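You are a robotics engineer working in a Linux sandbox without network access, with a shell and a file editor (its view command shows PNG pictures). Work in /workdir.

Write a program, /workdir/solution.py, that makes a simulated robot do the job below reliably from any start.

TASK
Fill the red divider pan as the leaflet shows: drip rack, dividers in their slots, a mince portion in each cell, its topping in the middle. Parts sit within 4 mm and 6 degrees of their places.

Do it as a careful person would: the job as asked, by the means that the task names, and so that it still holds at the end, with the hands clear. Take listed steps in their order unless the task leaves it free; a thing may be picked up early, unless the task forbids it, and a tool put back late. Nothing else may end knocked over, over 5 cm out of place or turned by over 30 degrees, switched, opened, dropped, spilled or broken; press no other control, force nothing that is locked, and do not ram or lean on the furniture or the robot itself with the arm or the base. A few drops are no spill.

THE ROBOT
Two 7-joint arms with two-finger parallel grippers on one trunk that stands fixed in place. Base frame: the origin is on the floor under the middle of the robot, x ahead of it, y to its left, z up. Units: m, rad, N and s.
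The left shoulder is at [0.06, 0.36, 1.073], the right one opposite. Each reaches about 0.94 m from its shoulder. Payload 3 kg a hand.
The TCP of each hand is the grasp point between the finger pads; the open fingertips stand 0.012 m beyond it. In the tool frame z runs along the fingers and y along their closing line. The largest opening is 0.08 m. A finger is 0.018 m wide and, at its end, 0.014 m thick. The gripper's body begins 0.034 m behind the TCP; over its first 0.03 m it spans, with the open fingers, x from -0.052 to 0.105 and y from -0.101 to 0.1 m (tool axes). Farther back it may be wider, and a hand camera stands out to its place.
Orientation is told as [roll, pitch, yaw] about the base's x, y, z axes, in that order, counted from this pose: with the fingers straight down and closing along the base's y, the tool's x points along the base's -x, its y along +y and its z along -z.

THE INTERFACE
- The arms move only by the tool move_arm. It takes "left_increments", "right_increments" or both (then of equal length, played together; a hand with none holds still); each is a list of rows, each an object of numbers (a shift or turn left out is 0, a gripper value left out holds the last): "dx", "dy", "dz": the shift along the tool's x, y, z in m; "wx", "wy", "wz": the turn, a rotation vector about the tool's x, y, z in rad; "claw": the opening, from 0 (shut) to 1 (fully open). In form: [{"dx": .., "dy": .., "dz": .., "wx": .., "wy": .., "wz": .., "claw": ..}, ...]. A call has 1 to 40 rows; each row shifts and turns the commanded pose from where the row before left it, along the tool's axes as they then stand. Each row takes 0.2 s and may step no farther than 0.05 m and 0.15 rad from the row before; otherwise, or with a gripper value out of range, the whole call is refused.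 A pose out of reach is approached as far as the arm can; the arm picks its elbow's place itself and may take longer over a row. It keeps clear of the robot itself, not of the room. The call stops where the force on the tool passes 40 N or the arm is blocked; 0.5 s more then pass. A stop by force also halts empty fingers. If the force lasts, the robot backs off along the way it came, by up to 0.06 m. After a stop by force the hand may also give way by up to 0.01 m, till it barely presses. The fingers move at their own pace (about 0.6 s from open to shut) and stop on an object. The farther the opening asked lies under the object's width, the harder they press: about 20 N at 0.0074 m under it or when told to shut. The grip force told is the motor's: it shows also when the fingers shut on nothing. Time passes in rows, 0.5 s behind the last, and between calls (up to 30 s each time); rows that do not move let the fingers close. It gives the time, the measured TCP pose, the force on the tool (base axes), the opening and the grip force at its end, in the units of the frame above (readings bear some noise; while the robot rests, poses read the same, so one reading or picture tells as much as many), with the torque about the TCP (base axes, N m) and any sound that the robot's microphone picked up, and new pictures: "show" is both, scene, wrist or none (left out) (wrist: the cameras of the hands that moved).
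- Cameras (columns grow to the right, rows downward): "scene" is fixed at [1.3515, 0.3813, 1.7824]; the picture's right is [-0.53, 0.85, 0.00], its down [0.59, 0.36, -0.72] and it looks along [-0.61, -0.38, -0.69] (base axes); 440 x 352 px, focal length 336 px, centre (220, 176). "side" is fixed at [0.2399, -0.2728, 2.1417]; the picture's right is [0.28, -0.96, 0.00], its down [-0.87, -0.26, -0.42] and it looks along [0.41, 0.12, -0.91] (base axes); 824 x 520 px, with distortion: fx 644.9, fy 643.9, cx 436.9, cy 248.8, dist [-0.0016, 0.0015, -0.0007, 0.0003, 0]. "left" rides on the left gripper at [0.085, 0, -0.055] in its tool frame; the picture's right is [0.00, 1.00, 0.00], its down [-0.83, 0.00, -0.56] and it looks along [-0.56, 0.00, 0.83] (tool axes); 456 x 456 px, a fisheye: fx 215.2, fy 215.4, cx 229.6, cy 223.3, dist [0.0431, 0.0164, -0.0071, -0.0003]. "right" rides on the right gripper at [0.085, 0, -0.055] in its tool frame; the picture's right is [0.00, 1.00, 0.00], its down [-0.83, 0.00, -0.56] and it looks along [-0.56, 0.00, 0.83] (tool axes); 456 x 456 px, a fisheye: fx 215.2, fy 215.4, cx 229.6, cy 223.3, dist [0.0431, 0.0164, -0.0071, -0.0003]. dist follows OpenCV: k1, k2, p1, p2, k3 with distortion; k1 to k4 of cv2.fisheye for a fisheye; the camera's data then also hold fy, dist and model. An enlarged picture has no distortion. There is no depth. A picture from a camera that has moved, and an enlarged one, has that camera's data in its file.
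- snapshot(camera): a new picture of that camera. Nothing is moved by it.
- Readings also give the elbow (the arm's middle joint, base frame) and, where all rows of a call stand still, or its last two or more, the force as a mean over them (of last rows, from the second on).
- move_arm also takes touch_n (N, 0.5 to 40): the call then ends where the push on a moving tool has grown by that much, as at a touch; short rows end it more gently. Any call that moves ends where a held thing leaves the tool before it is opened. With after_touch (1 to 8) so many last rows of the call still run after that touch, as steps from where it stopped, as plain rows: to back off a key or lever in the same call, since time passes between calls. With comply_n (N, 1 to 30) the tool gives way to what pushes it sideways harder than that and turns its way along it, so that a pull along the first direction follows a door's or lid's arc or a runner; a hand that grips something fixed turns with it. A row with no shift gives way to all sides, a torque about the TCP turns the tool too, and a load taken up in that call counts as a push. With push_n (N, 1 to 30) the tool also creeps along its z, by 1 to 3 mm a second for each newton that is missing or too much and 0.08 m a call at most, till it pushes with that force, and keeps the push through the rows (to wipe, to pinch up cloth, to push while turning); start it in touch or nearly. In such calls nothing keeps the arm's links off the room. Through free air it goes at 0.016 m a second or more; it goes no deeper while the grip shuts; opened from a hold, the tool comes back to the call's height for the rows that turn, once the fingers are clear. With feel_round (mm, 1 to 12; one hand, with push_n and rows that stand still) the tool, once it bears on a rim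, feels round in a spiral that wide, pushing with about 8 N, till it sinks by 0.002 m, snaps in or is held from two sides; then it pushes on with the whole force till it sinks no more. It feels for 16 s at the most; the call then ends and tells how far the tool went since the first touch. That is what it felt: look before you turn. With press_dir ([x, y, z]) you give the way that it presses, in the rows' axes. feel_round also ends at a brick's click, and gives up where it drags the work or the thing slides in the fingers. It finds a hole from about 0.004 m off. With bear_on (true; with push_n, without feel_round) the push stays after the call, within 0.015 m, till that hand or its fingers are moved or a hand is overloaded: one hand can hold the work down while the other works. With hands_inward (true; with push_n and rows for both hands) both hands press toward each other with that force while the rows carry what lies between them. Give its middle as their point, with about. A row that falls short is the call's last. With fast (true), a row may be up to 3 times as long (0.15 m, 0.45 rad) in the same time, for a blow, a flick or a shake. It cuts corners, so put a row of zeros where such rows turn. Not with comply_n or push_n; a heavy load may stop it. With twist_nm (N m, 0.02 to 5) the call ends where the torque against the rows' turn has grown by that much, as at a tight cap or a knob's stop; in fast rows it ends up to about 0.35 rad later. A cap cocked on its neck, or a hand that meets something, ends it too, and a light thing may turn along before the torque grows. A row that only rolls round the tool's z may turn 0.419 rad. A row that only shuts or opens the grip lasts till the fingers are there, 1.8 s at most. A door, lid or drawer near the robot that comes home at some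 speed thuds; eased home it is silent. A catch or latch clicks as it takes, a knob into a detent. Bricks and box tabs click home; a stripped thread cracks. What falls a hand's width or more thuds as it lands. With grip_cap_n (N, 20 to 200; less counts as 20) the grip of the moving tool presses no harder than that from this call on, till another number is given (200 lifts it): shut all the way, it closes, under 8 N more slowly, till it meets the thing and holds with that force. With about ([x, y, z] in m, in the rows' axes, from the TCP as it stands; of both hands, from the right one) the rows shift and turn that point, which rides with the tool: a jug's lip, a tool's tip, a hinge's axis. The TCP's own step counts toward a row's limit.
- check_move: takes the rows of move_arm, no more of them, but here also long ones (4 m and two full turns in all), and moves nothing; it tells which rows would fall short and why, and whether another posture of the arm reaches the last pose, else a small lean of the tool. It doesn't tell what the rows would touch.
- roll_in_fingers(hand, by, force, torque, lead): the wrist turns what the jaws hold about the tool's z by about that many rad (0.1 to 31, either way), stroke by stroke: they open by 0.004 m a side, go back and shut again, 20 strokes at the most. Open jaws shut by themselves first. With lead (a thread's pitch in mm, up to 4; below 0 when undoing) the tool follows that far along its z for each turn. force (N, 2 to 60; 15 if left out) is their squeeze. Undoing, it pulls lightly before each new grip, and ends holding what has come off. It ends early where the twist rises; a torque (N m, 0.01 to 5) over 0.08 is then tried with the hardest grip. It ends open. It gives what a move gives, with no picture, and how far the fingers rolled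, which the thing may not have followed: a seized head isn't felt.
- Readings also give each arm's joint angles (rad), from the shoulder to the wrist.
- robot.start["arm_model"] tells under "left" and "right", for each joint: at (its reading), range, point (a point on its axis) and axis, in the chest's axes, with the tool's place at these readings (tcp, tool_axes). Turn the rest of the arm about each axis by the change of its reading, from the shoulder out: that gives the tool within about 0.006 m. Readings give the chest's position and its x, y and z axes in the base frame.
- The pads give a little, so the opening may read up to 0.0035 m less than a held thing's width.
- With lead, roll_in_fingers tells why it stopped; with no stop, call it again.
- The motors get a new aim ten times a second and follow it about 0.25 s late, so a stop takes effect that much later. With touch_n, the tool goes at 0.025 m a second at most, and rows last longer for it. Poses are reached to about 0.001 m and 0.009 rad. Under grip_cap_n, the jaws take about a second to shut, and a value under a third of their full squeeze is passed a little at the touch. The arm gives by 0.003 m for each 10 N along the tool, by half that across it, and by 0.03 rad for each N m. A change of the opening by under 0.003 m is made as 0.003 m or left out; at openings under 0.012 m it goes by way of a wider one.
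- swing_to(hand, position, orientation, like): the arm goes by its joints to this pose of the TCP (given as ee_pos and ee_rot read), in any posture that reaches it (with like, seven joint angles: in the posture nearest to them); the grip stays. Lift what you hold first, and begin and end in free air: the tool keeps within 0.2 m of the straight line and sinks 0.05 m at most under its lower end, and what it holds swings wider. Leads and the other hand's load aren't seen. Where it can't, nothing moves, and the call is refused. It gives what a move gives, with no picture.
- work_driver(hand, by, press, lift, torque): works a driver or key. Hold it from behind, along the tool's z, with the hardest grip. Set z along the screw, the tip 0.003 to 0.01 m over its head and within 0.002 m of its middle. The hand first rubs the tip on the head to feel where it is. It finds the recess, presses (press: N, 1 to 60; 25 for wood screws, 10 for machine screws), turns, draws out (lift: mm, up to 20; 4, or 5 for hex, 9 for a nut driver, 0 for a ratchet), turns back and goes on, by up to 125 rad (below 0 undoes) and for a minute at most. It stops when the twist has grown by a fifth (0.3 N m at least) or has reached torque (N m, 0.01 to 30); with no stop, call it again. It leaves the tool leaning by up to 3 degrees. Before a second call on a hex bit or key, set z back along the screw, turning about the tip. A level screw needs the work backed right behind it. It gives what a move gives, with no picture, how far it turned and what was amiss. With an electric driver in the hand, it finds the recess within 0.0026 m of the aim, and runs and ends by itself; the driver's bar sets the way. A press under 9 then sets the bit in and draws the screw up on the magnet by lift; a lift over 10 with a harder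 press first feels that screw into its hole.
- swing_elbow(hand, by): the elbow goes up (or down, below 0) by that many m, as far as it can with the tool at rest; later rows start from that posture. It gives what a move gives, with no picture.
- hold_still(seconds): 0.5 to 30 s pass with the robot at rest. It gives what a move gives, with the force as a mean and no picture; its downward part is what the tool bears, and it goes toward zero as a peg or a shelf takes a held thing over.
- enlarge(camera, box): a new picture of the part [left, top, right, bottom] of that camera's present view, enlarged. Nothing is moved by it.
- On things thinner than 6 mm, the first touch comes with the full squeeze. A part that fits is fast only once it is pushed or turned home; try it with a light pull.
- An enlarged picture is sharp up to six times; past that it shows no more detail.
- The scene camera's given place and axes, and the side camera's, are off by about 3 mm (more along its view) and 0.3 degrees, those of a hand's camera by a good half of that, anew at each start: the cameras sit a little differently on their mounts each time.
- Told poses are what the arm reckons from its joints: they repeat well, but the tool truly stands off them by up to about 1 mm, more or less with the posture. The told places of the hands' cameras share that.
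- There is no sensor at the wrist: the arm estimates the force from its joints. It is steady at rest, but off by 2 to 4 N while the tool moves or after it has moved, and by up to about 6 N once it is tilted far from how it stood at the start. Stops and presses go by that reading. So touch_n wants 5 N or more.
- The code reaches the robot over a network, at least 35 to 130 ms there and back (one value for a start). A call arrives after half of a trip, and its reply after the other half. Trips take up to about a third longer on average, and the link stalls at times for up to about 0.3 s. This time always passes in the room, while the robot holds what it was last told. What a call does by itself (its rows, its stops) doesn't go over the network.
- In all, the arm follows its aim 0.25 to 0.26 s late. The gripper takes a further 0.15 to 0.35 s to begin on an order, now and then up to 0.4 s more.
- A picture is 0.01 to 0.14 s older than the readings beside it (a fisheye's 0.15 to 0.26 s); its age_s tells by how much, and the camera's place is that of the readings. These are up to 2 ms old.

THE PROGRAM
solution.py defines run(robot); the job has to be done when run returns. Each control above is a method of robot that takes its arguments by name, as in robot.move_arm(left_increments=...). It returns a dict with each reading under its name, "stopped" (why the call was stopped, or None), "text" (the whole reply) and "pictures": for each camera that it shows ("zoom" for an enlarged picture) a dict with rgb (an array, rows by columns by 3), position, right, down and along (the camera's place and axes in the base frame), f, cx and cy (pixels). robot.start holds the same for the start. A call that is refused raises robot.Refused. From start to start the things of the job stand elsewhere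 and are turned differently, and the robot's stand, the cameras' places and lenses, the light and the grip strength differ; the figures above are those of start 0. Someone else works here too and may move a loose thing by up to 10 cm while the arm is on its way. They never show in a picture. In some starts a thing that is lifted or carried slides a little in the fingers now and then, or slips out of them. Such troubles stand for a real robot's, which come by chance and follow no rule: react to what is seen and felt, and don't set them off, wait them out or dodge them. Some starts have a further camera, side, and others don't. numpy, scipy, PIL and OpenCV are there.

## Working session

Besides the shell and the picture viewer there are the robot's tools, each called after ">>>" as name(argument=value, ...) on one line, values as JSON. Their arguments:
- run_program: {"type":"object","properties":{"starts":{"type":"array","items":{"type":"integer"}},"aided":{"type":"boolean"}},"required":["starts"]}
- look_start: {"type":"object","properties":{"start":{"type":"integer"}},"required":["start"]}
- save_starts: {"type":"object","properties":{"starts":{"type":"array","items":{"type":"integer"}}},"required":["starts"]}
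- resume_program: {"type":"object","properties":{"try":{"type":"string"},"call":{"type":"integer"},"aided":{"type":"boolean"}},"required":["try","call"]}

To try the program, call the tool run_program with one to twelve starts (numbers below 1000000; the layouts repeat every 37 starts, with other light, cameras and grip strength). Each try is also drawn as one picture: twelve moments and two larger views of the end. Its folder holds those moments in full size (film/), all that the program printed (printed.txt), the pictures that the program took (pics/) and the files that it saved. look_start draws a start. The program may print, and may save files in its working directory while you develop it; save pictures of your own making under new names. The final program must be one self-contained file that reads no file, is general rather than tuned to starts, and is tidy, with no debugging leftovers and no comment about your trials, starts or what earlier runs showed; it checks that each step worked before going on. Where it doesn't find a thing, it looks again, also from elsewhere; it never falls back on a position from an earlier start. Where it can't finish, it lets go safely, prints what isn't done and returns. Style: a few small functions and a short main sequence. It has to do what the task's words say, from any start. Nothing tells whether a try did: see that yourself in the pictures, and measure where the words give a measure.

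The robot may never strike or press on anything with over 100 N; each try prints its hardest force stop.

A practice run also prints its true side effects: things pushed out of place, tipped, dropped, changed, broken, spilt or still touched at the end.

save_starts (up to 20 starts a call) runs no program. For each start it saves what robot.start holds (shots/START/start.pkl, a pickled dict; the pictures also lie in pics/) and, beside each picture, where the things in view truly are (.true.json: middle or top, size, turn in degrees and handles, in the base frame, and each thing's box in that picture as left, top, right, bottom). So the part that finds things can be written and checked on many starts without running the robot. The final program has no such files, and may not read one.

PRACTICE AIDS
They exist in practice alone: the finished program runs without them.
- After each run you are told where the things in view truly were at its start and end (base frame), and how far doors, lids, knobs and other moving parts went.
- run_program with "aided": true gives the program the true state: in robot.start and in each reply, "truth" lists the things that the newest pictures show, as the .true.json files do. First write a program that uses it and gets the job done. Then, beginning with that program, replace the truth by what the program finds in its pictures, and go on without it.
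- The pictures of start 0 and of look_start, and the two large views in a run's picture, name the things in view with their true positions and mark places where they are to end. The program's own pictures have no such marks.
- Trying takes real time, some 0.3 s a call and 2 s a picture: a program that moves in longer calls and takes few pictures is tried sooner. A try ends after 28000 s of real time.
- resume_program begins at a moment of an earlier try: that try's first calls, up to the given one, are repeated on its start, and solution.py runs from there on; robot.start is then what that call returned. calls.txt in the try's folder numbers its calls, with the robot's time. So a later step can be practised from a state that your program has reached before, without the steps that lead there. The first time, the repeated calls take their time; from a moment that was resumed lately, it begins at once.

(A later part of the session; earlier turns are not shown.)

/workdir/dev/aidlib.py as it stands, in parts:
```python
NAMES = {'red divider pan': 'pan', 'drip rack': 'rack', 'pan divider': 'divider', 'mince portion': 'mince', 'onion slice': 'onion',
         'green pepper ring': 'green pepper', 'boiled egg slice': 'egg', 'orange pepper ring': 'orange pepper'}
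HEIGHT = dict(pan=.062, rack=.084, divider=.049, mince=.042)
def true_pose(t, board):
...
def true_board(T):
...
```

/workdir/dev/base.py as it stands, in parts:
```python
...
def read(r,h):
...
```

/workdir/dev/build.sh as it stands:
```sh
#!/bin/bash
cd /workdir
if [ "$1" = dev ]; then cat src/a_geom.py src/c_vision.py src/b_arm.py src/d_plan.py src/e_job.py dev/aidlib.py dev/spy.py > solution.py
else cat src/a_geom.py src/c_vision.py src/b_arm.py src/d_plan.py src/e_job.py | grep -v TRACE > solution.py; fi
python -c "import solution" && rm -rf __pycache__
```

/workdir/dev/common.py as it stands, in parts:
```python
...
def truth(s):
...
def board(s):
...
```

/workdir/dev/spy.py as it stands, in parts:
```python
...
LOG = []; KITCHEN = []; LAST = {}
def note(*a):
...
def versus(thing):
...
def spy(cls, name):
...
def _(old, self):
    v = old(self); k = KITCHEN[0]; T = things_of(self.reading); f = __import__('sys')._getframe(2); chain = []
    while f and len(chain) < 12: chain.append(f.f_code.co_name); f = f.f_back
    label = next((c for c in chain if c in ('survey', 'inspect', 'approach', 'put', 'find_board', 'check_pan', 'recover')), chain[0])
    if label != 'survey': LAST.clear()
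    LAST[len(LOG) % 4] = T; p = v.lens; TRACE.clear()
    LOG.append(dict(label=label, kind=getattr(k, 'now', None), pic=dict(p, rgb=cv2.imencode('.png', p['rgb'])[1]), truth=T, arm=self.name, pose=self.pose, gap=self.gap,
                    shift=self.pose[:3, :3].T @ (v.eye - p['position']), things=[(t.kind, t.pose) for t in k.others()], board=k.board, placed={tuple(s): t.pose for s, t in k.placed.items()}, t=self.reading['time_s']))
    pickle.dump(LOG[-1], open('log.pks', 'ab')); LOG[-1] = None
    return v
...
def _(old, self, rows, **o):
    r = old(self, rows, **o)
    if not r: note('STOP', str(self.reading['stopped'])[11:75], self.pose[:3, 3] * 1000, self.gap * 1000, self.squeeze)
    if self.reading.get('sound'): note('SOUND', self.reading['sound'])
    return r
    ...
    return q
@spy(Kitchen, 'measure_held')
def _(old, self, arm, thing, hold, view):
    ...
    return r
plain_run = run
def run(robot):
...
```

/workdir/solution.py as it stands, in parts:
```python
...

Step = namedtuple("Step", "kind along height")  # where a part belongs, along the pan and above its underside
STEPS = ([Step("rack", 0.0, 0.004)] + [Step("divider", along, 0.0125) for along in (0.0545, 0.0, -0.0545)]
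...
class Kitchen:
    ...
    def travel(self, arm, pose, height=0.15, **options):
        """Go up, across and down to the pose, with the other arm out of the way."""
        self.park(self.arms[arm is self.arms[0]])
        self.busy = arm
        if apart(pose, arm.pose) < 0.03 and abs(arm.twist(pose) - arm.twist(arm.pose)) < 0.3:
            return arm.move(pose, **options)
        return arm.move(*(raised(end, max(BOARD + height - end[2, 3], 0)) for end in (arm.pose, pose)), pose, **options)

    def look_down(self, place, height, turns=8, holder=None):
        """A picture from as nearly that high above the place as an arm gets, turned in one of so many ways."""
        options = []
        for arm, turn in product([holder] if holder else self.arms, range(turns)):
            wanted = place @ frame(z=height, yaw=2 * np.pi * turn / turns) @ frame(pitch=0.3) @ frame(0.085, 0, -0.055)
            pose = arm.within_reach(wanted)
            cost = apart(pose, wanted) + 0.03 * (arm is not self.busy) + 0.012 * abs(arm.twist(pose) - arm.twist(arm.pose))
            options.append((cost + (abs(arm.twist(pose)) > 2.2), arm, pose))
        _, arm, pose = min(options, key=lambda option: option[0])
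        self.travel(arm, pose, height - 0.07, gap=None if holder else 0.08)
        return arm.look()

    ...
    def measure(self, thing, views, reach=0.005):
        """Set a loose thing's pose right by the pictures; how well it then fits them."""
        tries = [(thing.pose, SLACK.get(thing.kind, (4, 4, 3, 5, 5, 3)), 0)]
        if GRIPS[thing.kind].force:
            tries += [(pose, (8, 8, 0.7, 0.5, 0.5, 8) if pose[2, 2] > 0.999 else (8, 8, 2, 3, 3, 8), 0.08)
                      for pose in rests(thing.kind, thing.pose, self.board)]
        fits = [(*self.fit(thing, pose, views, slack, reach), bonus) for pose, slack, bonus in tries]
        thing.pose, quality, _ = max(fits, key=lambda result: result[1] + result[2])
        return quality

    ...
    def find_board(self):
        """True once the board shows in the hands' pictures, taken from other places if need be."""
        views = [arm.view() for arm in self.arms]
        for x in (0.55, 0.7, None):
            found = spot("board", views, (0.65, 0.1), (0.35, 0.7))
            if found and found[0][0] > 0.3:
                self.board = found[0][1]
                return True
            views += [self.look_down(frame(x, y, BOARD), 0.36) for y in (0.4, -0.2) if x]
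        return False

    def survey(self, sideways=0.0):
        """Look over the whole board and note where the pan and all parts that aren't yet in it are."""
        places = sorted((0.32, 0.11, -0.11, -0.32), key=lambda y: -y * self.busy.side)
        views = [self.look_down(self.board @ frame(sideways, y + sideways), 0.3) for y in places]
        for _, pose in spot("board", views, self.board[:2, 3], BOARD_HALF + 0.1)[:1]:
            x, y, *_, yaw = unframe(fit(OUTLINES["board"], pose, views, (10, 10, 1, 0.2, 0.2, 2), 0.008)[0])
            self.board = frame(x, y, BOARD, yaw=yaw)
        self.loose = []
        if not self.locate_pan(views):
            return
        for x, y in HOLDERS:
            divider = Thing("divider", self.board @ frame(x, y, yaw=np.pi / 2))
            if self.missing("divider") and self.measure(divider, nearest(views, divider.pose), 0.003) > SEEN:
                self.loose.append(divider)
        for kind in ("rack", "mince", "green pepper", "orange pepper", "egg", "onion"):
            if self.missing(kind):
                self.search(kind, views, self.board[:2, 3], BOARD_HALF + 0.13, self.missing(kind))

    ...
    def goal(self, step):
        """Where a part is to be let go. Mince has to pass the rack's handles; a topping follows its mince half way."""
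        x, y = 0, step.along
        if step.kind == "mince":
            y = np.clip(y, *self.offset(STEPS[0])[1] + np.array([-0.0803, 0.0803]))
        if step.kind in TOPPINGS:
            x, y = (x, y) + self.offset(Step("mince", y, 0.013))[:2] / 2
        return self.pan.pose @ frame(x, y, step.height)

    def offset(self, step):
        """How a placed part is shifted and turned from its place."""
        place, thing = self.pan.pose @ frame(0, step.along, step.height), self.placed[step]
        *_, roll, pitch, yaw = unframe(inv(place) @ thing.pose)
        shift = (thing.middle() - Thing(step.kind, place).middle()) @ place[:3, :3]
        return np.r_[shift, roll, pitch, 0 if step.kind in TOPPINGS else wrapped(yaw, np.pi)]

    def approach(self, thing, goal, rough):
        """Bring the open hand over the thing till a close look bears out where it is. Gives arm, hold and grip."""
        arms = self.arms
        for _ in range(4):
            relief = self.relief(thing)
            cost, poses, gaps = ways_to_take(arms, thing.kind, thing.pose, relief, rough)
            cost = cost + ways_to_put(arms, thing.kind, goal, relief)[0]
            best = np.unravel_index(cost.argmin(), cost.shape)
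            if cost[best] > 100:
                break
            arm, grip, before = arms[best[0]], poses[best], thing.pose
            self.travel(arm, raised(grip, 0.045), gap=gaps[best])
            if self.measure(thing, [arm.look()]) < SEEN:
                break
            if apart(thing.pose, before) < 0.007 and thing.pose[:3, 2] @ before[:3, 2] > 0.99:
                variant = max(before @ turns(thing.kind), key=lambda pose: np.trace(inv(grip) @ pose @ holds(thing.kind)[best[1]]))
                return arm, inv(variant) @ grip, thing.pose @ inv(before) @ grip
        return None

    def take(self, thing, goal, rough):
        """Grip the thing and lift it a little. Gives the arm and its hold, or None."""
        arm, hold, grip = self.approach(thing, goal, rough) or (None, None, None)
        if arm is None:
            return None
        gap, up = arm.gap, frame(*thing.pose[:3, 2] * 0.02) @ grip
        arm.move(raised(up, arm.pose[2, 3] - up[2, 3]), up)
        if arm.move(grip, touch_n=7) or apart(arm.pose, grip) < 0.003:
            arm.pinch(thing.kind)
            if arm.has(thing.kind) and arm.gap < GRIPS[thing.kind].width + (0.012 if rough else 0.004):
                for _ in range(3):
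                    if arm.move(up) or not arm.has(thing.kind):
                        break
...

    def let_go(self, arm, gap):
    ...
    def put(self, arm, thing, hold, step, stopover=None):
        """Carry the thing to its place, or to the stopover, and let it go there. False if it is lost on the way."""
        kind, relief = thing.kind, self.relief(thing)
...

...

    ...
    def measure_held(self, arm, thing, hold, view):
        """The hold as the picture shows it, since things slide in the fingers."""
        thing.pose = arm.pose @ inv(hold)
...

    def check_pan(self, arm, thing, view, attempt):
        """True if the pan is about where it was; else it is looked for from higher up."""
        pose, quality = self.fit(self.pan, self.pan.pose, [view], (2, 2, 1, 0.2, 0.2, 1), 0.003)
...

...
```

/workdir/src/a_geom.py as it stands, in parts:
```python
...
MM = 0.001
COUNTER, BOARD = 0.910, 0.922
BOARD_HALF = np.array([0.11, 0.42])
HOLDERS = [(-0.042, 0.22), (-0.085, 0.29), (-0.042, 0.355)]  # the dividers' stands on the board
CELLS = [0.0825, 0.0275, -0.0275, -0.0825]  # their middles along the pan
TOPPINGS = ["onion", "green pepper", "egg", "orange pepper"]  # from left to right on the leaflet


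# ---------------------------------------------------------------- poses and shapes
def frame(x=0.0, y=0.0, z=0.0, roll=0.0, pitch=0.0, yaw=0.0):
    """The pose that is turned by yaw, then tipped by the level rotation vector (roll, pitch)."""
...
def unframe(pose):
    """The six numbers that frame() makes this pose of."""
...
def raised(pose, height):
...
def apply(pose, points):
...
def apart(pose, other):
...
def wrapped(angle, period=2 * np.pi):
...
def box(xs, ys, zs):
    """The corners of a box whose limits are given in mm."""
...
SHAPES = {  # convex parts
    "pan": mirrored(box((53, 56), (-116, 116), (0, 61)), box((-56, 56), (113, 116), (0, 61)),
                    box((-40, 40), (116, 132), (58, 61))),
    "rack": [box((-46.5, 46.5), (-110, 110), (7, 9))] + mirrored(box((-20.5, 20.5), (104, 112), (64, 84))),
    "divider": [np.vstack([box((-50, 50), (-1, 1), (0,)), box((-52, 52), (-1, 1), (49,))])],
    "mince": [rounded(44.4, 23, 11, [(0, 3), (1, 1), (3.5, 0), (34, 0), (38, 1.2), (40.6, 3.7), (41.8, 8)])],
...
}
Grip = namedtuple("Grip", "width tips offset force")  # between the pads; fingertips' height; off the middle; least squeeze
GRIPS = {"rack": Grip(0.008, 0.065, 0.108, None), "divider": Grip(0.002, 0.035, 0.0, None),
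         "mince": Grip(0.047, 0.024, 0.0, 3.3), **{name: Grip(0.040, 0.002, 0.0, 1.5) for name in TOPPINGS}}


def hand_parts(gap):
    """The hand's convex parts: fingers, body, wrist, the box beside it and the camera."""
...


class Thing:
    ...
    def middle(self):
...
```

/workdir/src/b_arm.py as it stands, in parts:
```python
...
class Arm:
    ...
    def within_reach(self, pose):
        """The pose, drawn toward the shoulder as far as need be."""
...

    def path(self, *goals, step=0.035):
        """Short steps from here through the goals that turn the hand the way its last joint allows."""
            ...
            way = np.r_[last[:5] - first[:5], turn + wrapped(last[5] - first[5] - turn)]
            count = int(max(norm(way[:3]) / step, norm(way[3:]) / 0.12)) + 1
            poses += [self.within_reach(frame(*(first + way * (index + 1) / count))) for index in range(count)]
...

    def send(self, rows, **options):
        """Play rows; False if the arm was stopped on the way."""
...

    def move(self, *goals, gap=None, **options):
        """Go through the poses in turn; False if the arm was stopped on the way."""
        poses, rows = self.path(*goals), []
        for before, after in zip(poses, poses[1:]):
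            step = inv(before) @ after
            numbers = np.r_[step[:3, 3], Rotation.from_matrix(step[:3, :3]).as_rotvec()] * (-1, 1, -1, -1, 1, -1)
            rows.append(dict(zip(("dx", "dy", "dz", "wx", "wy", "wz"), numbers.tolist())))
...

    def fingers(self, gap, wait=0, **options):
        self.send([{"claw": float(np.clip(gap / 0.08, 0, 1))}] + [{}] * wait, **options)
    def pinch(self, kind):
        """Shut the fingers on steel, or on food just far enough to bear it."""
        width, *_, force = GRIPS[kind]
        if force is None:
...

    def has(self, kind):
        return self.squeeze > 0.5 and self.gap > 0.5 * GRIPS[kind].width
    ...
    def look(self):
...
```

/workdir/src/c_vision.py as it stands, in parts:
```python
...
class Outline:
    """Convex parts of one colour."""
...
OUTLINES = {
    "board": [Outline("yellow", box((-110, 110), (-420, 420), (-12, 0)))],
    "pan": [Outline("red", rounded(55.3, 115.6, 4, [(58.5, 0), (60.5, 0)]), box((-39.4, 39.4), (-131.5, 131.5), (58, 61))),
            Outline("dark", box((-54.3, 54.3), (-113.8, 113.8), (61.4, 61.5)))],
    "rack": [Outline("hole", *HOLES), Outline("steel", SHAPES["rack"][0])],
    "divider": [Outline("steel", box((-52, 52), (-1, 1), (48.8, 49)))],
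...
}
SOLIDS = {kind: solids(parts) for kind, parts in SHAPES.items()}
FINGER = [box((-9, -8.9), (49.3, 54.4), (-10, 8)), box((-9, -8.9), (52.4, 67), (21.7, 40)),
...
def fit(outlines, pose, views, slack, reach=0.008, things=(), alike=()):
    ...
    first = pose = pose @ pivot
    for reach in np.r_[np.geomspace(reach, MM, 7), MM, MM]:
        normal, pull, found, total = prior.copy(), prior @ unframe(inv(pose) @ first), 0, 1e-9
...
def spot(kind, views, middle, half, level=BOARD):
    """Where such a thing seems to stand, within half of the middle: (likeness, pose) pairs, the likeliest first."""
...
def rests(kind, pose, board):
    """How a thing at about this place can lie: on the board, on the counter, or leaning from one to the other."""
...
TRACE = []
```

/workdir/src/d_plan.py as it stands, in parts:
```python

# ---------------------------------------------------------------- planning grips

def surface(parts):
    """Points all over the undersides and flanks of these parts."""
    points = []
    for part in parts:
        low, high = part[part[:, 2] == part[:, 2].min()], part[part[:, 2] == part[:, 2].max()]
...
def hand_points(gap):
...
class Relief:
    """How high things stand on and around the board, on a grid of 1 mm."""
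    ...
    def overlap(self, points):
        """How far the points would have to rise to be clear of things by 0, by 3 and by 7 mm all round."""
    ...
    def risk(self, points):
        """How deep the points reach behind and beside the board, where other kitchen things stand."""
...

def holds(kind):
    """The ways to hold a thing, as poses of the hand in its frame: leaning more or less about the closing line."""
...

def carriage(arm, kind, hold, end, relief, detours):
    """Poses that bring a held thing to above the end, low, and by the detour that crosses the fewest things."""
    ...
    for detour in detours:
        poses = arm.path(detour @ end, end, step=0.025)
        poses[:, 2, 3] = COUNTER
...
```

```bash
cd /workdir; cp -r src /tmp/src_v1; python - <<'E'
s=open('src/d_plan.py').read()
a=s.index('def holds(kind):'); b=s.index('def carriage(')
s=s[:a]+'''def leanings(tips, offsets=(0,)):
    """Poses of the hand with its fingertips this high, leaning more or less about the closing line."""
    return np.array([frame(0, y, tips + 0.0125 * np.cos(lean) + 0.009 * abs(np.sin(lean)), pitch=lean)
                     for y in offsets for lean in np.radians([0, 10, -10, 20, -20, 30, -30, 40, -40, 50, -50])])


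def holds(kind):
    """The ways to hold a thing, as poses of the hand in its frame."""
    return leanings(GRIPS[kind].tips, GRIPS[kind].offsets)


def turns(kind):
    """The turns under which a thing looks the same."""
    return np.array([frame(yaw=yaw) for yaw in np.radians(range(0, 360, 15 if kind in TOPPINGS else 180))])


def effort(arms, poses, rise):
    """For each arm, what it costs to come straight down by rise into these poses."""
    above = poses.copy()
    above[..., 2, 3] += rise
    lean, costs = np.arccos(np.clip(poses[..., 2, 2], -1, 1)), []
    for arm in arms:
        span, twist = np.maximum(arm.span(poses), arm.span(above)), abs(arm.twist(poses))
        beyond = (span > arm.REACH - 0.003) | (twist > arm.TWIST) | (lean > 0.9)
        costs.append(4 * lean ** 2 + 0.1 * twist ** 2 + 1900 * np.maximum(span - 0.675, 0) ** 2 + NO_WAY * beyond)
    return np.array(costs)


def hindrance(poses, gap, relief):
    """What it costs that the hand in these poses comes near to things."""
    points = apply(poses, hand_points(gap))
    touching, close, near = relief.overlap(points)
    return NO_WAY * (touching > 0) + 1000 * touching + 2 * (close > 0) + (near > 0) + 30 * relief.risk(points)


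def ways_to_take(arms, kind, pose, relief):
    """For each arm, hold and turn the cost, and for each hold and turn the hand's pose and opening."""
    poses, gaps = pose @ turns(kind) @ holds(kind)[:, None], GRIPS[kind].width + np.array([0.016, 0.007])
    costs = np.array([hindrance(poses, gap, relief) + price for price, gap in enumerate(gaps)])
    return effort(arms, poses, 0.035) + costs.min(0), poses, gaps[costs.argmin(0)]


def ways_to_put(arms, kind, goal, relief, grips=None):
    """For each arm, hold and turn the cost, and the hand's poses, as low as it can go over the goal."""
    poses = goal @ turns(kind) @ (holds(kind) if grips is None else grips)[:, None]
    points = apply(poses, hand_points(GRIPS[kind].width + 0.008)) - (0, 0, MM)
    _, drop, close = relief.overlap(points)
    poses[..., 2, 3] += drop
    cost = (200 if kind == "mince" else 500) * drop + (close > drop + MM) + 30 * relief.risk(points)
    return effort(arms, poses, np.maximum(BOARD + 0.068 - goal[2, 3] - drop, 0.01)) + cost, poses


def way_to_slide(arms, thing, motion, relief):
    """Cost, arm and hand pose for pressing on a thing's top, a little behind its middle, and drawing it along."""
    way = (motion @ thing.pose - thing.pose)[:3, 3] @ thing.pose[:3, :3]
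    top = thing.pose @ frame(*-0.15 * way[:2], SHAPES[thing.kind][0][:, 2].max())
    poses = frame(*top[:3, 3]) @ turns(TOPPINGS[0]) @ leanings(0)[:, None]
    costs = sum(effort(arms, ends, 0.01) + hindrance(ends, 0, relief) for ends in (poses, motion @ poses)) / 2
    best = np.unravel_index(costs.argmin(), costs.shape)
    return costs[best], arms[best[0]], poses[best[1:]]


def free(kind, places, relief, margin):
    """Whether such a thing would lie on the board at these places, and clear of others by that margin (0, 1 or 2)."""
    footprint = np.array(list(product(np.linspace(-1, 1, 13), np.linspace(-1, 1, 9), [1])))
    points = apply(places, footprint * (*SHAPES[kind][0].max(0)[:2] - 0.002, MM))
    on_board = (abs(apply(inv(relief.board), points)[..., :2]) < BOARD_HALF).all((-1, -2))
    return on_board, relief.overlap(points)[margin] == 0


def stopovers(kind, relief):
    """Free places on the board, those first that lie nearest to both shoulders."""
    places = np.array([relief.board @ frame(x, y, yaw=yaw) for x, y, yaw in product(
        np.arange(-0.08, 0.09, 0.02), np.arange(-0.38, 0.39, 0.02), np.radians(range(0, 180, 30)))])
    places = places[np.logical_and(*free(kind, places, relief, 2))]
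    return places[np.argsort(np.hypot(places[:, 0, 3] - 0.06, abs(places[:, 1, 3]) + 0.36))]


def route(arms, kind, pose, goal, relief):
    """The cost of getting a thing to its goal, and the stopover at which it had best be gripped anew, if any."""
    take, put = ways_to_take(arms, kind, pose, relief)[0].min(2), ways_to_put(arms, kind, goal, relief)[0].min(2)
    routes, least = [((take + put).min(), None)], take.min() + put.min()
    for place in stopovers(kind, relief)[:200:5] if kind in FOOD and take.min() < NO_WAY else ():
        if min(cost for cost, _ in routes) < least + 8:
            break
        first = take + ways_to_put(arms, kind, place, relief)[0].min(2)
        second = ways_to_take(arms, kind, place, relief)[0].min(2) + put
        routes.append((first.min() + second.min() + 6, place))
    return min(routes, key=lambda option: option[0])


def best_shift(arms, thing, relief):
    """The slide along the board after which a thing that can't be gripped lies best for a grip."""
    x, y, *_, yaw = unframe(thing.pose)
    options = []
    for angle, length in product(np.radians(range(0, 360, 30)), (0.025, 0.045)):
        way = np.array([np.cos(angle), np.sin(angle)]) * length
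        places = np.array([frame(*(x, y) + share * way, BOARD, yaw=yaw) for share in (0.3, 0.6, 1)])
        on_board, clear = free(thing.kind, places, relief, 0)
        cost = ways_to_take(arms, thing.kind, places[-1], relief)[0].min() + 100 * way[0]
        options.append((cost + 40 * ~on_board[-1] + NO_WAY * (~clear).sum(), frame(*way * 1.2)))
    return min(options, key=lambda option: option[0])[1]


'''+s[b:]
s=s.replace('''# ---------------------------------------------------------------- planning grips

''','''# ---------------------------------------------------------------- planning grips

NO_WAY = 100  # the cost of a pose that is out of reach or blocked


''')
open('src/d_plan.py','w').write(s)

s=open('src/a_geom.py').read()
s=s.replace('''# from left to right on the leaflet
''','''# from left to right on the leaflet
FOOD = ["mince", *TOPPINGS]
''')
a=s.index('Grip = namedtuple'); b=s.index('def hand_parts')
s=s[:a]+'''Grip = namedtuple("Grip", "width tips offsets force")  # tips: the fingertips' height; force: the least that holds it
GRIPS = {"rack": Grip(0.008, 0.065, (0.108, -0.108), None), "divider": Grip(0.002, 0.035, (0,), None),
         "mince": Grip(0.047, 0.024, (0,), 3.3), **{name: Grip(0.040, 0.002, (0,), 1.5) for name in TOPPINGS}}


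'''+s[b:]
open('src/a_geom.py','w').write(s)

s=open('src/b_arm.py').read()
s=s.replace('''    def fingers(self''','''    def settle(self, goal, touch):
        """Feel the way to the pose; False if something stays in the way."""
        return any(self.move(goal, touch_n=touch) or apart(self.pose, goal) < 0.0025 for _ in range(3))

    def draw(self, motion):
        """Press down lightly from here, and keep pressing while the hand makes the motion."""
        self.send([{}] * 3)
        press = dict(push_n=max(self.reading[self.name + "_wrist_force"][2] + 4, 1),
                     press_dir=(self.pose[2, :3] * (1, -1, 1)).tolist())
        self.send([{}] * 10, **press)
        self.move(motion @ self.pose, step=0.0017, **press)
        self.move(raised(self.pose, 0.03))

    def fingers(self''')
s=s.replace('''    def move(self, *goals, gap=None, **options):
        """Go through the poses in turn; False if the arm was stopped on the way."""
        poses, rows = self.path(*goals), []
        for before, after in zip(poses, poses[1:]):
            step = inv(before) @ after
            numbers = np.r_[step[:3, 3], Rotation.from_matrix(step[:3, :3]).as_rotvec()] * (-1, 1, -1, -1, 1, -1)''','''    def move(self, *goals, gap=None, step=0.035, **options):
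        """Go through the poses in turn; False if the arm was stopped on the way."""
        poses, rows = self.path(goals, step), []
        for change in inv(poses[:-1]) @ poses[1:]:
            numbers = np.r_[change[:3, 3], Rotation.from_matrix(change[:3, :3]).as_rotvec()] * (-1, 1, -1, -1, 1, -1)''')
s=s.replace("def path(self, *goals, step=0.035):","def path(self, goals, step):")
s=s.replace("count = int(max(norm(way[:3]) / step, norm(way[3:]) / 0.12)) + 1","count = int(max(norm(way[:3]), norm(way[3:]) * 0.3) / step) + 1")
s=s.replace("width, *_, force = GRIPS[kind]","width, force = GRIPS[kind].width, GRIPS[kind].force")
open('src/b_arm.py','w').write(s)
s=open('src/d_plan.py').read()
s=s.replace("arm.path(detour @ end, end, step=0.025)","arm.path([detour @ end, end], 0.025)")
open('src/d_plan.py','w').write(s)

s=open('src/c_vision.py').read()
s=s.replace("for reach in np.r_[np.geomspace(reach, MM, 7), MM, MM]:","for reach in np.geomspace(reach, max(reach / 5, MM), 7)[[0, 1, 2, 3, 4, 5, 6, 6, 6]]:")
s=s.replace('''SOLIDS = {kind''','''IN_PAN = {**OUTLINES, "mince": [Outline("bright", *SHAPES["mince"])]}
SOLIDS = {kind''')
open('src/c_vision.py','w').write(s)
E
cat > src/e_job.py <<'E'


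# ---------------------------------------------------------------- keeping track of things

Step = namedtuple("Step", "kind along height")  # where a part belongs, along the pan and above its underside
STEPS = ([Step("rack", 0.0, 0.004)] + [Step("divider", along, 0.0125) for along in SLOTS]
         + [Step("mince", along, 0.013) for along in CELLS]
         + [Step(kind, along, 0.0548) for kind, along in zip(TOPPINGS, CELLS)])
SEEN = 0.42  # how well an outline has to fit for the thing to count as seen
SLACK = {  # how far a thing may be off where it is expected: when loose, in the hand and in the pan
    "rack": ((8, 8, 5, 3, 3, 4), (2, 1, 3, 2, 2, 1), (3, 3, 3, 2, 2, 2)),
    "divider": ((1.5, 3, 1, 0.3, 0.3, 2), None, (1.5, 1, 3, 0.3, 2, 1.5)),
    "mince": ((4, 4, 3, 5, 5, 3), (2, 0.7, 4, 2, 3, 2), (4, 3, 1, 1, 1, 3)),
    **{name: ((4, 4, 3, 5, 5, 0.1), (1.5, 0.5, 2, 1, 3, 0.1), (4, 4, 1, 2, 2, 0.1)) for name in TOPPINGS},
}
LOOSE, HELD, PLACED = range(3)


def nearest(views, pose):
    return sorted(views, key=lambda view: norm(view.eye - pose[:3, 3]))[:2]


class Kitchen:
    """What is known of the things on the counter, and the ways to look for them."""

    def __init__(self, robot):
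        self.arms = [Arm(robot, "left", 1), Arm(robot, "right", -1)]
        self.busy = self.arms[0]
        self.board = self.pan = None
        self.loose, self.placed = [], {}

    def others(self, thing=None):
        return [other for other in (self.pan, *self.loose, *self.placed.values()) if other not in (None, thing)]

    def relief(self, without=None):
        return Relief(self.board, self.others(without))

    def missing(self, kind):
        return sum(step.kind == kind for step in STEPS) - sum(thing.kind == kind for thing in self.others())

    def place(self, step):
        return self.pan.pose @ frame(0, step.along, step.height)

    def offset(self, step):
        """How a placed part is shifted and turned from its place."""
        place, thing = self.place(step), self.placed[step]
        *_, roll, pitch, yaw = unframe(inv(place) @ thing.pose)
        shift = (thing.middle() - Thing(step.kind, place).middle()) @ place[:3, :3]
        return np.r_[shift, roll, pitch, 0 if step.kind in TOPPINGS else wrapped(yaw, np.pi)]

    def sits(self, step, share=1.0):
        """Whether a part lies within that share of the 4 mm and 6 degrees that are allowed."""
        return step in self.placed and max(norm(self.offset(step)[:2]) / 0.004, abs(self.offset(step)[2]) / 0.006,
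                                           norm(self.offset(step)[3:]) / np.radians(6)) < share

    def park(self, arm):
        home = frame(0.42, 0.4 * arm.side, 1.2)
        if apart(arm.pose, home) > 0.02:
            arm.move(raised(arm.pose, max(BOARD + 0.17 - arm.pose[2, 3], 0)), home)

    def travel(self, arm, pose, height=0.15, **options):
        """Go up, across and down to the pose, with the other arm out of the way."""
        self.park(self.arms[arm is self.arms[0]])
        self.busy = arm
        near = apart(pose, arm.pose) < 0.03 and abs(arm.twist(pose) - arm.twist(arm.pose)) < 0.3
        above = [] if near else [raised(end, max(BOARD + height - end[2, 3], 0)) for end in (arm.pose, pose)]
        return any(arm.move(*above[skip:], pose, **options) for skip in (0, 0))

    def look_down(self, place, height, ways=8, holder=None):
        """A picture from as nearly that high above the place as an arm gets, turned in one of so many ways."""
        options = []
        for arm, way in product([holder] if holder else self.arms, range(ways)):
            wanted = place @ frame(z=height, yaw=2 * np.pi * way / ways) @ frame(pitch=0.3) @ inv(CAMERA)
            pose = arm.within_reach(wanted)
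            cost = apart(pose, wanted) + 0.03 * (arm is not self.busy) + (abs(arm.twist(pose)) > 2.4)
            options.append((cost + 0.012 * abs(arm.twist(pose) - arm.twist(arm.pose)), arm, pose))
        _, arm, pose = min(options, key=lambda option: option[0])
        self.travel(arm, pose, max(height - 0.08, 0.15), gap=None if holder else 0.08)
        return arm.look()

    def fit(self, thing, pose, views, slack, reach, outlines=OUTLINES):
        others = self.others(thing)
        alike = [other for other in others if other.kind == thing.kind == "mince" and outlines is OUTLINES]
        return fit(outlines[thing.kind], pose, views, slack, reach, others, alike)

    def measure(self, thing, views, reach=0.005):
        """Set a loose thing's pose right by the pictures; how well it then fits them."""
        pose, quality = self.fit(thing, thing.pose, views, SLACK[thing.kind][LOOSE], reach)
        fits = [(quality, quality, pose)]
        if thing.kind in FOOD:
            ways = rests(thing.kind, thing.pose, self.board)
            fits = fits if pose[2, 3] > min(way[2, 3] for way in ways) - 0.003 else []
            for way in ways:
                slack = (8, 8, 0.7, 0.5, 0.5, 8) if way[2, 2] > 0.999 else (8, 8, 2, 3, 3, 8)
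                pose, quality = self.fit(thing, way, views, slack, reach)
                fits.append((quality + 0.08, quality, pose))
        _, quality, thing.pose = max(fits, key=lambda result: result[0])
        return quality

    def search(self, kind, views):
        """Add to the loose things those of this kind that are missing and show in the pictures."""
        rated, count = [], self.missing(kind)
        for likeness, pose in spot(kind, views, self.board[:2, 3], BOARD_HALF + 0.13)[:2 * count + 4]:
            thing = Thing(kind, pose)
            if not any(other.holds(thing.middle()) for other in self.others() if other.kind != "rack"):
                quality = self.measure(thing, nearest(views, pose), 0.008)
                astray = abs(apply(inv(self.board), thing.middle()[None])[0, :2]) - BOARD_HALF - 0.03
                rated.append((likeness * quality - norm(astray.clip(0)), quality, thing))
        found = []
        for rating, quality, thing in sorted(rated, key=lambda entry: -entry[0]):
            if rating > 0.06 and quality > SEEN and not any(other.holds(thing.middle()) for other in found):
                found.append(thing)
        self.loose += found[:count]

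    def fit_pan(self, pose, views, reach, held=()):
        """The pan's pose by its rim and the dividers in it, and how well it fits."""
        slots = [SLOT_LINES[step.along] for step in self.placed if step.kind == "divider"]
        inside = [thing for thing in self.placed.values() if thing.kind != "divider"]
        slack = (reach / MM, reach / MM, 1, 0.2, 0.2, reach / MM / 2)
        return fit(slots + OUTLINES["pan"], pose, views, slack, reach, [*inside, *held])

    def locate_pan(self, views):
        """Find the pan, where it was or elsewhere. True if it is seen."""
        pose, quality = self.fit_pan(self.pan.pose, views, 0.006) if self.pan else (None, 0)
        if quality < 0.55:
            fits = [fit(OUTLINES["pan"], guess, nearest(views, guess), (8, 8, 1, 0.2, 0.2, 4))
                    for _, guess in spot("pan", views, self.board[:2, 3], BOARD_HALF + 0.08)[:3]]
            pose, quality = max(fits + [(pose, quality)], key=lambda result: result[1])
        if quality > SEEN:
            self.set_pan(pose)
        return quality > SEEN

    def set_pan(self, pose):
        """Note the pan's pose; what lies in it moves along."""
        x, y, *_, yaw = unframe(pose)
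        before = unframe(self.pan.pose)[5] if self.pan else 0
        pose = frame(x, y, BOARD, yaw=before + wrapped(yaw - before, np.pi))
        for thing in self.placed.values():
            thing.pose = pose @ inv(self.pan.pose) @ thing.pose
        self.pan = Thing("pan", pose)

    def find_board(self):
        """True once the board shows in the hands' pictures, taken from other places if need be."""
        views = [arm.view() for arm in self.arms]
        for x in (0.55, 0.7, None):
            found = spot("board", views, (0.65, 0.1), (0.35, 0.7))
            if found and found[0][0] > 0.3:
                self.board = found[0][1]
                return True
            views += [self.look_down(frame(x, y, BOARD), 0.36) for y in (0.4, -0.2) if x]
        return False

    def survey(self, aside=0.0):
        """Look over the whole board and note where the pan and all parts that aren't yet in it are."""
        places = sorted((0.32, 0.11, -0.11, -0.32), key=lambda y: -y * self.busy.side)
        views = [self.look_down(self.board @ frame(aside, y + aside), 0.3) for y in places]
        for _, pose in spot("board", views, self.board[:2, 3], BOARD_HALF + 0.1)[:1]:
            x, y, *_, yaw = unframe(fit(OUTLINES["board"], pose, views, (10, 10, 1, 0.2, 0.2, 2))[0])
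            self.board = frame(x, y, BOARD, yaw=yaw)
        self.loose = []
        if not self.locate_pan(views):
            return
        for x, y in HOLDERS:
            divider = Thing("divider", self.board @ frame(x, y, yaw=np.pi / 2))
            if self.missing("divider") and self.measure(divider, nearest(views, divider.pose), 0.003) > SEEN:
                self.loose.append(divider)
        for kind in ("rack", "mince", "green pepper", "orange pepper", "egg", "onion"):
            if self.missing(kind):
                self.search(kind, views)

    def inspect(self, step):
        """Look into the pan and note whether this part is at its place, and how it lies."""
        aside = -np.copysign(0.06, step.along) if step.kind == "divider" else 0
        views = [self.look_down(self.pan.pose @ frame(0, step.along + aside), 0.19, ways=2)]
        self.placed.pop(step, None)
        if self.locate_pan(views):
            thing = Thing(step.kind, self.place(step))
            shifts = (0, -0.006, 0.006) if step.kind in FOOD else (0,)
            fits = [self.fit(thing, thing.pose @ frame(x), views, SLACK[step.kind][PLACED],
                             0.008 if step.kind in FOOD else 0.004, IN_PAN) for x in shifts]
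            thing.pose, quality = max(fits, key=lambda result: result[1])
            TRACE.append(quality)
            if quality > (0.6 if step.kind == "mince" else SEEN):
                self.placed[step] = thing


# ---------------------------------------------------------------- the job

class Cook(Kitchen):
    """Takes the parts and puts them into the pan."""

    def goal(self, step):
        """Where a part is to be let go. Mince has to pass the rack's handles; a topping follows its mince half way."""
        x, y = 0, step.along
        if step.kind == "mince":
            y = np.clip(y, *self.offset(STEPS[0])[1] + np.array([-0.0803, 0.0803]))
        if step.kind in TOPPINGS:
            x, y = (x, y) + self.offset(Step("mince", y, 0.013))[:2] / 2
        return self.pan.pose @ frame(x, y, step.height)

    def slide(self, thing, motion):
        """Draw a thing along with the shut fingertips on its top."""
        cost, arm, pose = way_to_slide(self.arms, thing, motion, self.relief(thing))
        if cost < NO_WAY and self.travel(arm, raised(pose, 0.005), gap=0):
            arm.draw(motion)

    def centre(self, step):
        """Slide a portion that lies in its cell to the middle of it."""
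        x, y, *_, yaw = self.offset(step)
        place = self.place(step)
        self.slide(self.placed[step], place @ inv(place @ frame(x, y, yaw=yaw)))

    def approach(self, thing, goal):
        """Bring the open hand over the thing till a close look bears out where it is. Gives arm, hold and grip."""
        for _ in range(4):
            relief = self.relief(thing)
            costs, poses, gaps = ways_to_take(self.arms, thing.kind, thing.pose, relief)
            costs += ways_to_put(self.arms, thing.kind, goal, relief)[0].min(2, keepdims=True)
            side, hold, turn = np.unravel_index(costs.argmin(), costs.shape)
            arm, grip, before = self.arms[side], poses[hold, turn], thing.pose
            if costs.min() > NO_WAY or not self.travel(arm, raised(grip, 0.045), gap=gaps[hold, turn]):
                break
            if self.measure(thing, [arm.look()]) < SEEN:
                break
            change = unframe(inv(before) @ thing.pose)
            if norm(change[:3]) < 0.007 and norm(change[3:]) < 0.15:
                return arm, holds(thing.kind)[hold], thing.pose @ inv(before) @ grip
        return None, None, None

    def take(self, thing, goal):
        """Grip the thing and lift it a little. Gives the arm and its hold, or None."""
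        arm, hold, grip = self.approach(thing, goal)
        if arm is None:
            return None
        kind, gap, up = thing.kind, arm.gap, frame(*thing.pose[:3, 2] * 0.02) @ grip
        arm.move(raised(up, arm.pose[2, 3] - up[2, 3]), up)
        if arm.settle(grip, 6):
            arm.pinch(kind)
            if arm.has(kind) and arm.gap < GRIPS[kind].width + 0.004:
                if any(not arm.has(kind) or arm.move(up) for _ in range(3)) and arm.has(kind):
                    return arm, hold
        arm.let_go(gap)
        return None

    def put(self, arm, thing, hold, step, stopover=None):
        """Carry the thing to its place, or to the stopover, and let it go there. False if it is lost on the way."""
        kind, into_pan = thing.kind, stopover is None

        def release():
            costs, poses = ways_to_put([arm], kind, self.goal(step) if into_pan else stopover, relief, hold[None])
            return poses[0, costs.argmin()]

        def shift(x, y):
            return self.pan.pose @ frame(x, y) @ inv(self.pan.pose)

        inward = -np.copysign(0.004, step.along) if into_pan and abs(step.along) > 0.07 else 0
        dodges = [0, 0.0015, -0.0015, 0.003]
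        for attempt in range(7):
            relief = self.relief(thing)
            aim = release()
            detours = [shift(x, 0) for x in ((0, 0.115, -0.115) if into_pan and not attempt else (0,))]
            if arm.move(*carriage(arm, kind, hold, shift(0, inward) @ aim, relief, detours)) and arm.has(kind):
                view = arm.look()
                hold = self.measure_held(arm, thing, hold, view)
                steady = not into_pan or self.check_pan(arm, thing, view, may_search=attempt < 4)
                if steady and norm((release() - aim)[:2, 3]) < 0.005:
                    aim = shift(0, dodges.pop(0)) @ release()
                    if self.lower(arm, kind, hold, aim, shift(0, inward)) or not dodges:
                        break
            if not arm.has(kind):
                break
        held = arm.has(kind)
        arm.let_go(GRIPS[kind].width + 0.008)
        return held

    def lower(self, arm, kind, hold, aim, inward):
        """Come down beside the aim, clear of the rack's handle, then go over to it. False if it doesn't get there."""
        beside = inward @ aim
        arm.move(raised(beside, arm.pose[2, 3] - beside[2, 3]))
        clear = max(BOARD + 0.065 - (aim @ inv(hold))[2, 3], 0) if kind == "mince" else 0.002
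        way = [raised(beside, clear), raised(aim, clear), aim] if apart(aim, beside) > MM else [aim]
        return all(arm.settle(pose, 6 if kind in FOOD else 9) and arm.has(kind) for pose in way)

    def measure_held(self, arm, thing, hold, view):
        """The hold as the picture shows it, since things slide in the fingers."""
        thing.pose, slack = arm.pose @ inv(hold), SLACK[thing.kind][HELD]
        if slack:
            pose, quality = self.fit(thing, thing.pose, [view], slack, 0.004)
            TRACE.append(quality)
            thing.pose = pose if quality > SEEN else thing.pose
        return inv(thing.pose) @ arm.pose

    def check_pan(self, arm, thing, view, may_search):
        """True if the pan is about where it was; else it is looked for from higher up."""
        pose, quality = self.fit_pan(self.pan.pose, [view], 0.003, [thing])
        TRACE.append(quality)
        if quality > SEEN and apart(pose, self.pan.pose) < 0.004:
            self.set_pan(pose)
        elif may_search:
            self.locate_pan([self.look_down(self.pan.pose, 0.3, holder=arm)])
            return False
        return True

    def fetch(self, step):
        """Bring the handiest part of this kind to its place, or one move nearer to it. False if that goes wrong."""
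        goal = self.goal(step)
        routes = [(*route(self.arms, step.kind, thing.pose, goal, self.relief(thing)), thing)
                  for thing in self.loose if thing.kind == step.kind]
        if not routes:
            return False
        cost, stopover, thing = min(routes, key=lambda option: option[0] + 20 * apart(option[2].pose, goal))
        if cost > NO_WAY:
            if step.kind in FOOD and self.measure(thing, [self.look_down(thing.pose, 0.19)]) > SEEN:
                self.slide(thing, best_shift(self.arms, thing, self.relief(thing)))
            return False
        taken = self.take(thing, goal if stopover is None else stopover)
        if not taken:
            return False
        if self.put(taken[0], thing, taken[1], step, stopover) and stopover is not None:
            thing.pose = stopover
            return True
        self.loose.remove(thing)
        self.inspect(step)
        return step in self.placed

    def fill(self, step):
        """See a part into its place, with new looks and new tries if it is moved, lost or lands badly."""
        corrections = 0
        for attempt in range(10):
            if step in self.placed:
                if self.sits(step, 0.6 + 0.15 * corrections) or corrections == 3:
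                    break
                corrections += 1
                if step.kind == "mince":
                    self.centre(step)
                    self.inspect(step)
                    continue
                self.loose.append(self.placed.pop(step))
            if not self.fetch(step):
                self.survey((0, 0.03, -0.03)[attempt % 3])
                if self.missing(step.kind):
                    self.inspect(step)
        return step in self.placed


def run(robot):
    cook = Cook(robot)
    try:
        for aside in (0, -0.04, 0.04) if cook.find_board() else ():
            cook.survey(aside)
            if cook.pan and not any(cook.missing(step.kind) for step in STEPS):
                break
        if cook.pan and all(cook.fill(step) for step in STEPS):
            for step in STEPS[-len(TOPPINGS):-1]:
                cook.inspect(step)
                if not cook.sits(step, 0.9):
                    cook.fill(step)
    except robot.Refused as refusal:
        print("A move was refused:", refusal)
    for arm in cook.arms:
        cook.park(arm)
    for step in STEPS:
        if not cook.sits(step):
            print(f"Not done: the {step.kind} at {step.along / MM:+.0f} mm along the pan isn't at its place")
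E
python - <<'E'
s=open('/workdir/src/a_geom.py').read()
s=s.replace('''CELLS = [0.0825''','''SLOTS = [0.0545, 0.0, -0.0545]  # along the pan
CELLS = [0.0825''')
s=s.replace('''def hand_parts(gap):''','''CAMERA = frame(-0.085, 0, 0.055)  # on the hand


def hand_parts(gap):''').replace("TOPPINGS}}\n\n\nCAMERA","TOPPINGS}}\nCAMERA")
open('/workdir/src/a_geom.py','w').write(s)
s=open('/workdir/src/c_vision.py').read()
s=s.replace('''IN_PAN = {''','''SLOT_LINES = {y: Outline("steel", box((-50, 50), (y / MM - 1, y / MM + 1), (61.3, 61.5))) for y in SLOTS}
IN_PAN = {''')
open('/workdir/src/c_vision.py','w').write(s)
s=open('/workdir/src/b_arm.py').read()
s=s.replace('''    def has(self''','''    def let_go(self, gap):
        self.fingers(gap)
        self.move(raised(self.pose, 0.012), touch_n=8)
        self.move(raised(self.pose, 0.04))

    def has(self''')
open('/workdir/src/b_arm.py','w').write(s)
s=open('/workdir/src/e_job.py').read()
s=s.replace("return any(arm.move(*above[skip:], pose, **options) for skip in (0, 0))","return arm.move(*above, pose, **options)")
open('/workdir/src/e_job.py','w').write(s)

s=open('/workdir/dev/spy.py').read()
a=s.index("@spy(Kitchen, 'measure_held')"); b=s.index("plain_run = run")
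s=s[:a]+'''def lastq(): return round(TRACE[-1], 2) if TRACE and np.isscalar(TRACE[-1]) else None
@spy(Cook, 'measure_held')
def _(old, self, arm, thing, hold, view):
    h = old(self, arm, thing, hold, view); d = unframe(hold @ inv(h)); note('held', len(LOG) - 1, lastq(), (d[:3] / MM).round(1), np.degrees(d[3:]).round(), versus(thing)); return h
@spy(Cook, 'check_pan')
def _(old, self, *a, **k):
    b = self.pan.pose; r = old(self, *a, **k)
    note('pan' if r and apart(b, self.pan.pose) < .0025 else 'PAN', r, lastq(), (self.pan.pose - b)[:2, 3] / MM, versus(self.pan))
    return r
@spy(Kitchen, 'inspect')
def _(old, self, s):
    old(self, s); q = lastq()
    c = [t for T in LAST.values() for t in T]; tr = ''
    pan = [t for t in c if NAMES.get(t['name']) == 'pan']; mine = [t for t in c if NAMES.get(t['name']) == s.kind]
    if pan and mine:
        P = max(true_pose(pan[0], self.board) @ turns('mince'), key=lambda P: np.trace(P.T @ self.pan.pose)) @ frame(0, s.along, s.height + HEIGHT.get(s.kind, .011) / 2)
        t = min(mine, key=lambda t: norm(t['centre'] - P[:3, 3])); tr = f"true {(apply(inv(P), np.array([t['centre']]))[0] / MM).round(1).tolist()} {t['tilt']} {wrapped(t['yaw'] - pan[0]['yaw'], 90) * (s.kind not in TOPPINGS):.0f}"
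    note('PUT' if self.sits(s, .6) else 'BAD', len(LOG) - 1, s.kind, round(s.along * 1000), q, *([(self.offset(s)[:3] / MM).round(1), np.degrees(self.offset(s)[3:]).round()] if s in self.placed else ['unseen']), tr)
@spy(Cook, 'fill')
def _(old, self, step): self.now = step.kind; return old(self, step)
@spy(Cook, 'slide')
def _(old, self, thing, motion): note('SLIDE', thing.kind, (motion @ thing.pose - thing.pose)[:2, 3] / MM); old(self, thing, motion)
@spy(Cook, 'lower')
def _(old, self, arm, kind, hold, aim, inward):
    r = old(self, arm, kind, hold, aim, inward)
    if not r: note('BLOCKED', kind, (arm.pose - aim)[:3, 3] / MM)
    return r
@spy(Cook, 'put')
def _(old, self, arm, thing, hold, step, stopover=None):
    r = old(self, arm, thing, hold, step, stopover)
    if not r or stopover is not None: note('LOST' if not r else 'RELAY', thing.kind)
    return r
'''+s[b:]
s=s.replace("str(self.reading['stopped'])[11:75]","str(self.reading['stopped']).split('hand):')[-1][:34]")
s=s.replace("    if self.reading.get('sound')","    if not r: print(self.reading['time_s'], rows[0], o, self.reading['stopped'], file=open('stops.txt', 'a'))\n    if self.reading.get('sound')")
s=s.replace("'check_pan', 'recover')","'check_pan', 'fetch')")
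open('/workdir/dev/spy.py','w').write(s)
E
dev/build.sh dev; cat > dev/plantest.py <<'E'
import sys,time; sys.path.insert(0,'/workdir/dev')
import common
exec(''.join(open('/workdir/'+f).read() for f in ('src/a_geom.py','src/c_vision.py','src/b_arm.py','src/d_plan.py','src/e_job.py','dev/aidlib.py')))
class R: start=None
for s in (map(int,sys.argv[1:]) if sys.argv[1:] else range(37)):
    k=Cook(R); T=common.truth(s); k.board=true_board(T); things=[Thing(NAMES[t['name']],true_pose(t,k.board)) for t in T if t['name'] in NAMES]
    k.set_pan([t for t in things if t.kind=='pan'][0].pose); k.loose=[t for t in things if t.kind!='pan']; o=f'{s:2d}'; t0=time.time()
    for step in STEPS:
        o+=' '+step.kind[0]+':'
        for leg in range(5):
            goal=k.goal(step); routes=[(*route(k.arms,step.kind,t.pose,goal,k.relief(t)),t) for t in k.loose if t.kind==step.kind]
            if not routes: o+='none'; k.placed[step]=Thing(step.kind,goal); break
            cost,stop,th=min(routes,key=lambda o:o[0]+20*apart(o[2].pose,goal)); rel=k.relief(th)
            if cost>NO_WAY:
                m=best_shift(k.arms,th,rel); c=way_to_slide(k.arms,th,m,rel)[0]; o+=f'SLIDE{(m[:2,3]/MM).round()}({c:.0f})'
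                x,y,*_,yaw=unframe(th.pose); th.pose=rests(th.kind,frame(x+m[0,3]*.8,y+m[1,3]*.8,yaw=yaw),k.board)[0]; continue
            costs,poses,gaps=ways_to_take(k.arms,th.kind,th.pose,rel); costs+=ways_to_put(k.arms,th.kind,goal if stop is None else stop,rel)[0].min(2,keepdims=True)
            a,h,t=np.unravel_index(costs.argmin(),costs.shape)
            o+=f'{"LR"[a]}{abs(np.degrees(unframe(holds(th.kind)[h])[4])):.0f}'+(f'({costs.min():.0f})' if costs.min()>14 else '')
            if stop is None: th.pose=goal; k.loose.remove(th); k.placed[step]=th; break
            th.pose=stop
    print(o,f'{time.time()-t0:.0f}s',flush=True)
E
(python dev/plantest.py $(seq 0 18) > /tmp/p1.txt 2>&1 & python dev/plantest.py $(seq 19 36) > /tmp/p2.txt 2>&1; wait); cat /tmp/p1.txt /tmp/p2.txt
```

```text
 0 r:L10 d:L0 d:L0 d:L0 m:L0 m:L30 m:R20 m:SLIDE[-27. -47.](0)R20 o:L20 g:L10 e:R30 o:L10 10s
 1 r:L10 d:L0 d:L0 d:L0 m:R20(15) m:R10 m:R0 m:R0 o:R20 g:L0 e:R10 o:SLIDE[-47. -27.](55)R10 10s
 2 r:L0 d:L0 d:L0 d:L0 m:R20(15) m:R10 m:R0 m:SLIDE[-27. -47.](0)R0 o:L0 g:L10 e:R0 o:L0 8s
 3 r:L0 d:L10 d:L10 d:L10 m:R50(19) m:R40 m:R30 m:SLIDE[-47. -27.](5)R30(16) o:L30 g:L10 e:L20 o:L20 11s
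 4 r:L0 d:L0 d:L0 d:L0 m:R0 m:R0 m:R0 m:R0 o:L0 g:L10 e:R10 o:L10 6s
 5 r:L0 d:L0 d:L0 d:L0 m:L20(14) m:L40(14) m:R30 m:SLIDE[-27. -47.](0)L10 o:L10 g:L10 e:L20 o:L0 8s
 6 r:L0 d:L0 d:L0 d:L0 m:L0 m:R0 m:R0 m:R0 o:R0 g:L0 e:R10 o:R0 9s
 7 r:L0 d:L0 d:L0 d:L0 m:L10 m:L10 m:L30 m:L40(18) o:L10 g:L0 e:R40 o:L0 9s
 8 r:L20 d:L10 d:L10 d:L10 m:L10 m:R40 m:R30 m:R20 o:L20 g:L20 e:R30 o:L20 11s
 9 r:L0 d:L0 d:L0 d:L0 m:L20 m:L30 m:R40 m:R20 o:L0 g:L0 e:R30 o:L10 7s
10 r:L0 d:L0 d:L10 d:L10 m:R30(15) m:SLIDE[-54.   0.](0)R20 m:R10 m:SLIDE[-27. -47.](0)R0 o:L10 g:L10 e:R10 o:R0 9s
11 r:L0 d:L0 d:L10 d:L10 m:L0 m:R20 m:R10 m:R0 o:R30 g:L10 e:R10 o:R10 8s
12 r:L0 d:L0 d:L0 d:L0 m:R10 m:R10 m:R0 m:SLIDE[-27. -47.](0)R0 o:L0 g:R0 e:L20 o:R0 8s
13 r:L10 d:L0 d:L0 d:L0 m:L20(14) m:L30 m:R10L0 m:SLIDE[-27. -47.](0)L10 o:L0 g:L0 e:L20 o:L10 11s
14 r:L30 d:L10 d:L10 d:L20 m:L10 m:R0L10 m:R40 m:SLIDE[-27. -47.](1)R30(14) o:L30 g:L20 e:R30 o:L20 13s
15 r:L10 d:L10 d:L0 d:L0 m:L30(18) m:L20 m:L40(15) m:R30(15) o:L20 g:L10 e:R30 o:L10 10s
16 r:L0 d:L0 d:L0 d:L0 m:R0(14) m:R0 m:R0 m:R30(16) o:L10 g:L0 e:R0 o:R0 7s
17 r:L10 d:L0 d:L10 d:L10 m:L0 m:R0L0 m:SLIDE[-54.   0.](1)R40 m:SLIDE[-54.   0.](1)R30(16) o:L30 g:L20 e:L40 o:L20 9s
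18 r:L0 d:L0 d:L0 d:L0 m:L10 m:L30 m:L40 m:SLIDE[-27. -47.](0)L10 o:L0 g:L0 e:R30 o:L20 9s
19 r:L0 d:L0 d:L0 d:L0 m:L20 m:L30 m:R40 m:SLIDE[-27. -47.](0)L10 o:L10 g:L0 e:L20 o:L10 9s
20 r:L0 d:L0 d:L0 d:L10 m:L10 m:R20 m:R20 m:R10 o:L10 g:L10 e:L10 o:R10 8s
Traceback (most recent call last):
  File "/workdir/dev/plantest.py", line 11, in <module>
    goal=k.goal(step); routes=[(*route(k.arms,step.kind,t.pose,goal,k.relief(t)),t) for t in k.loose if t.kind==step.kind]
  File "<string>", line 855, in goal
  File "<string>", line 703, in offset
KeyError: Step(kind='mince', along=0.0825, height=0.013)
```

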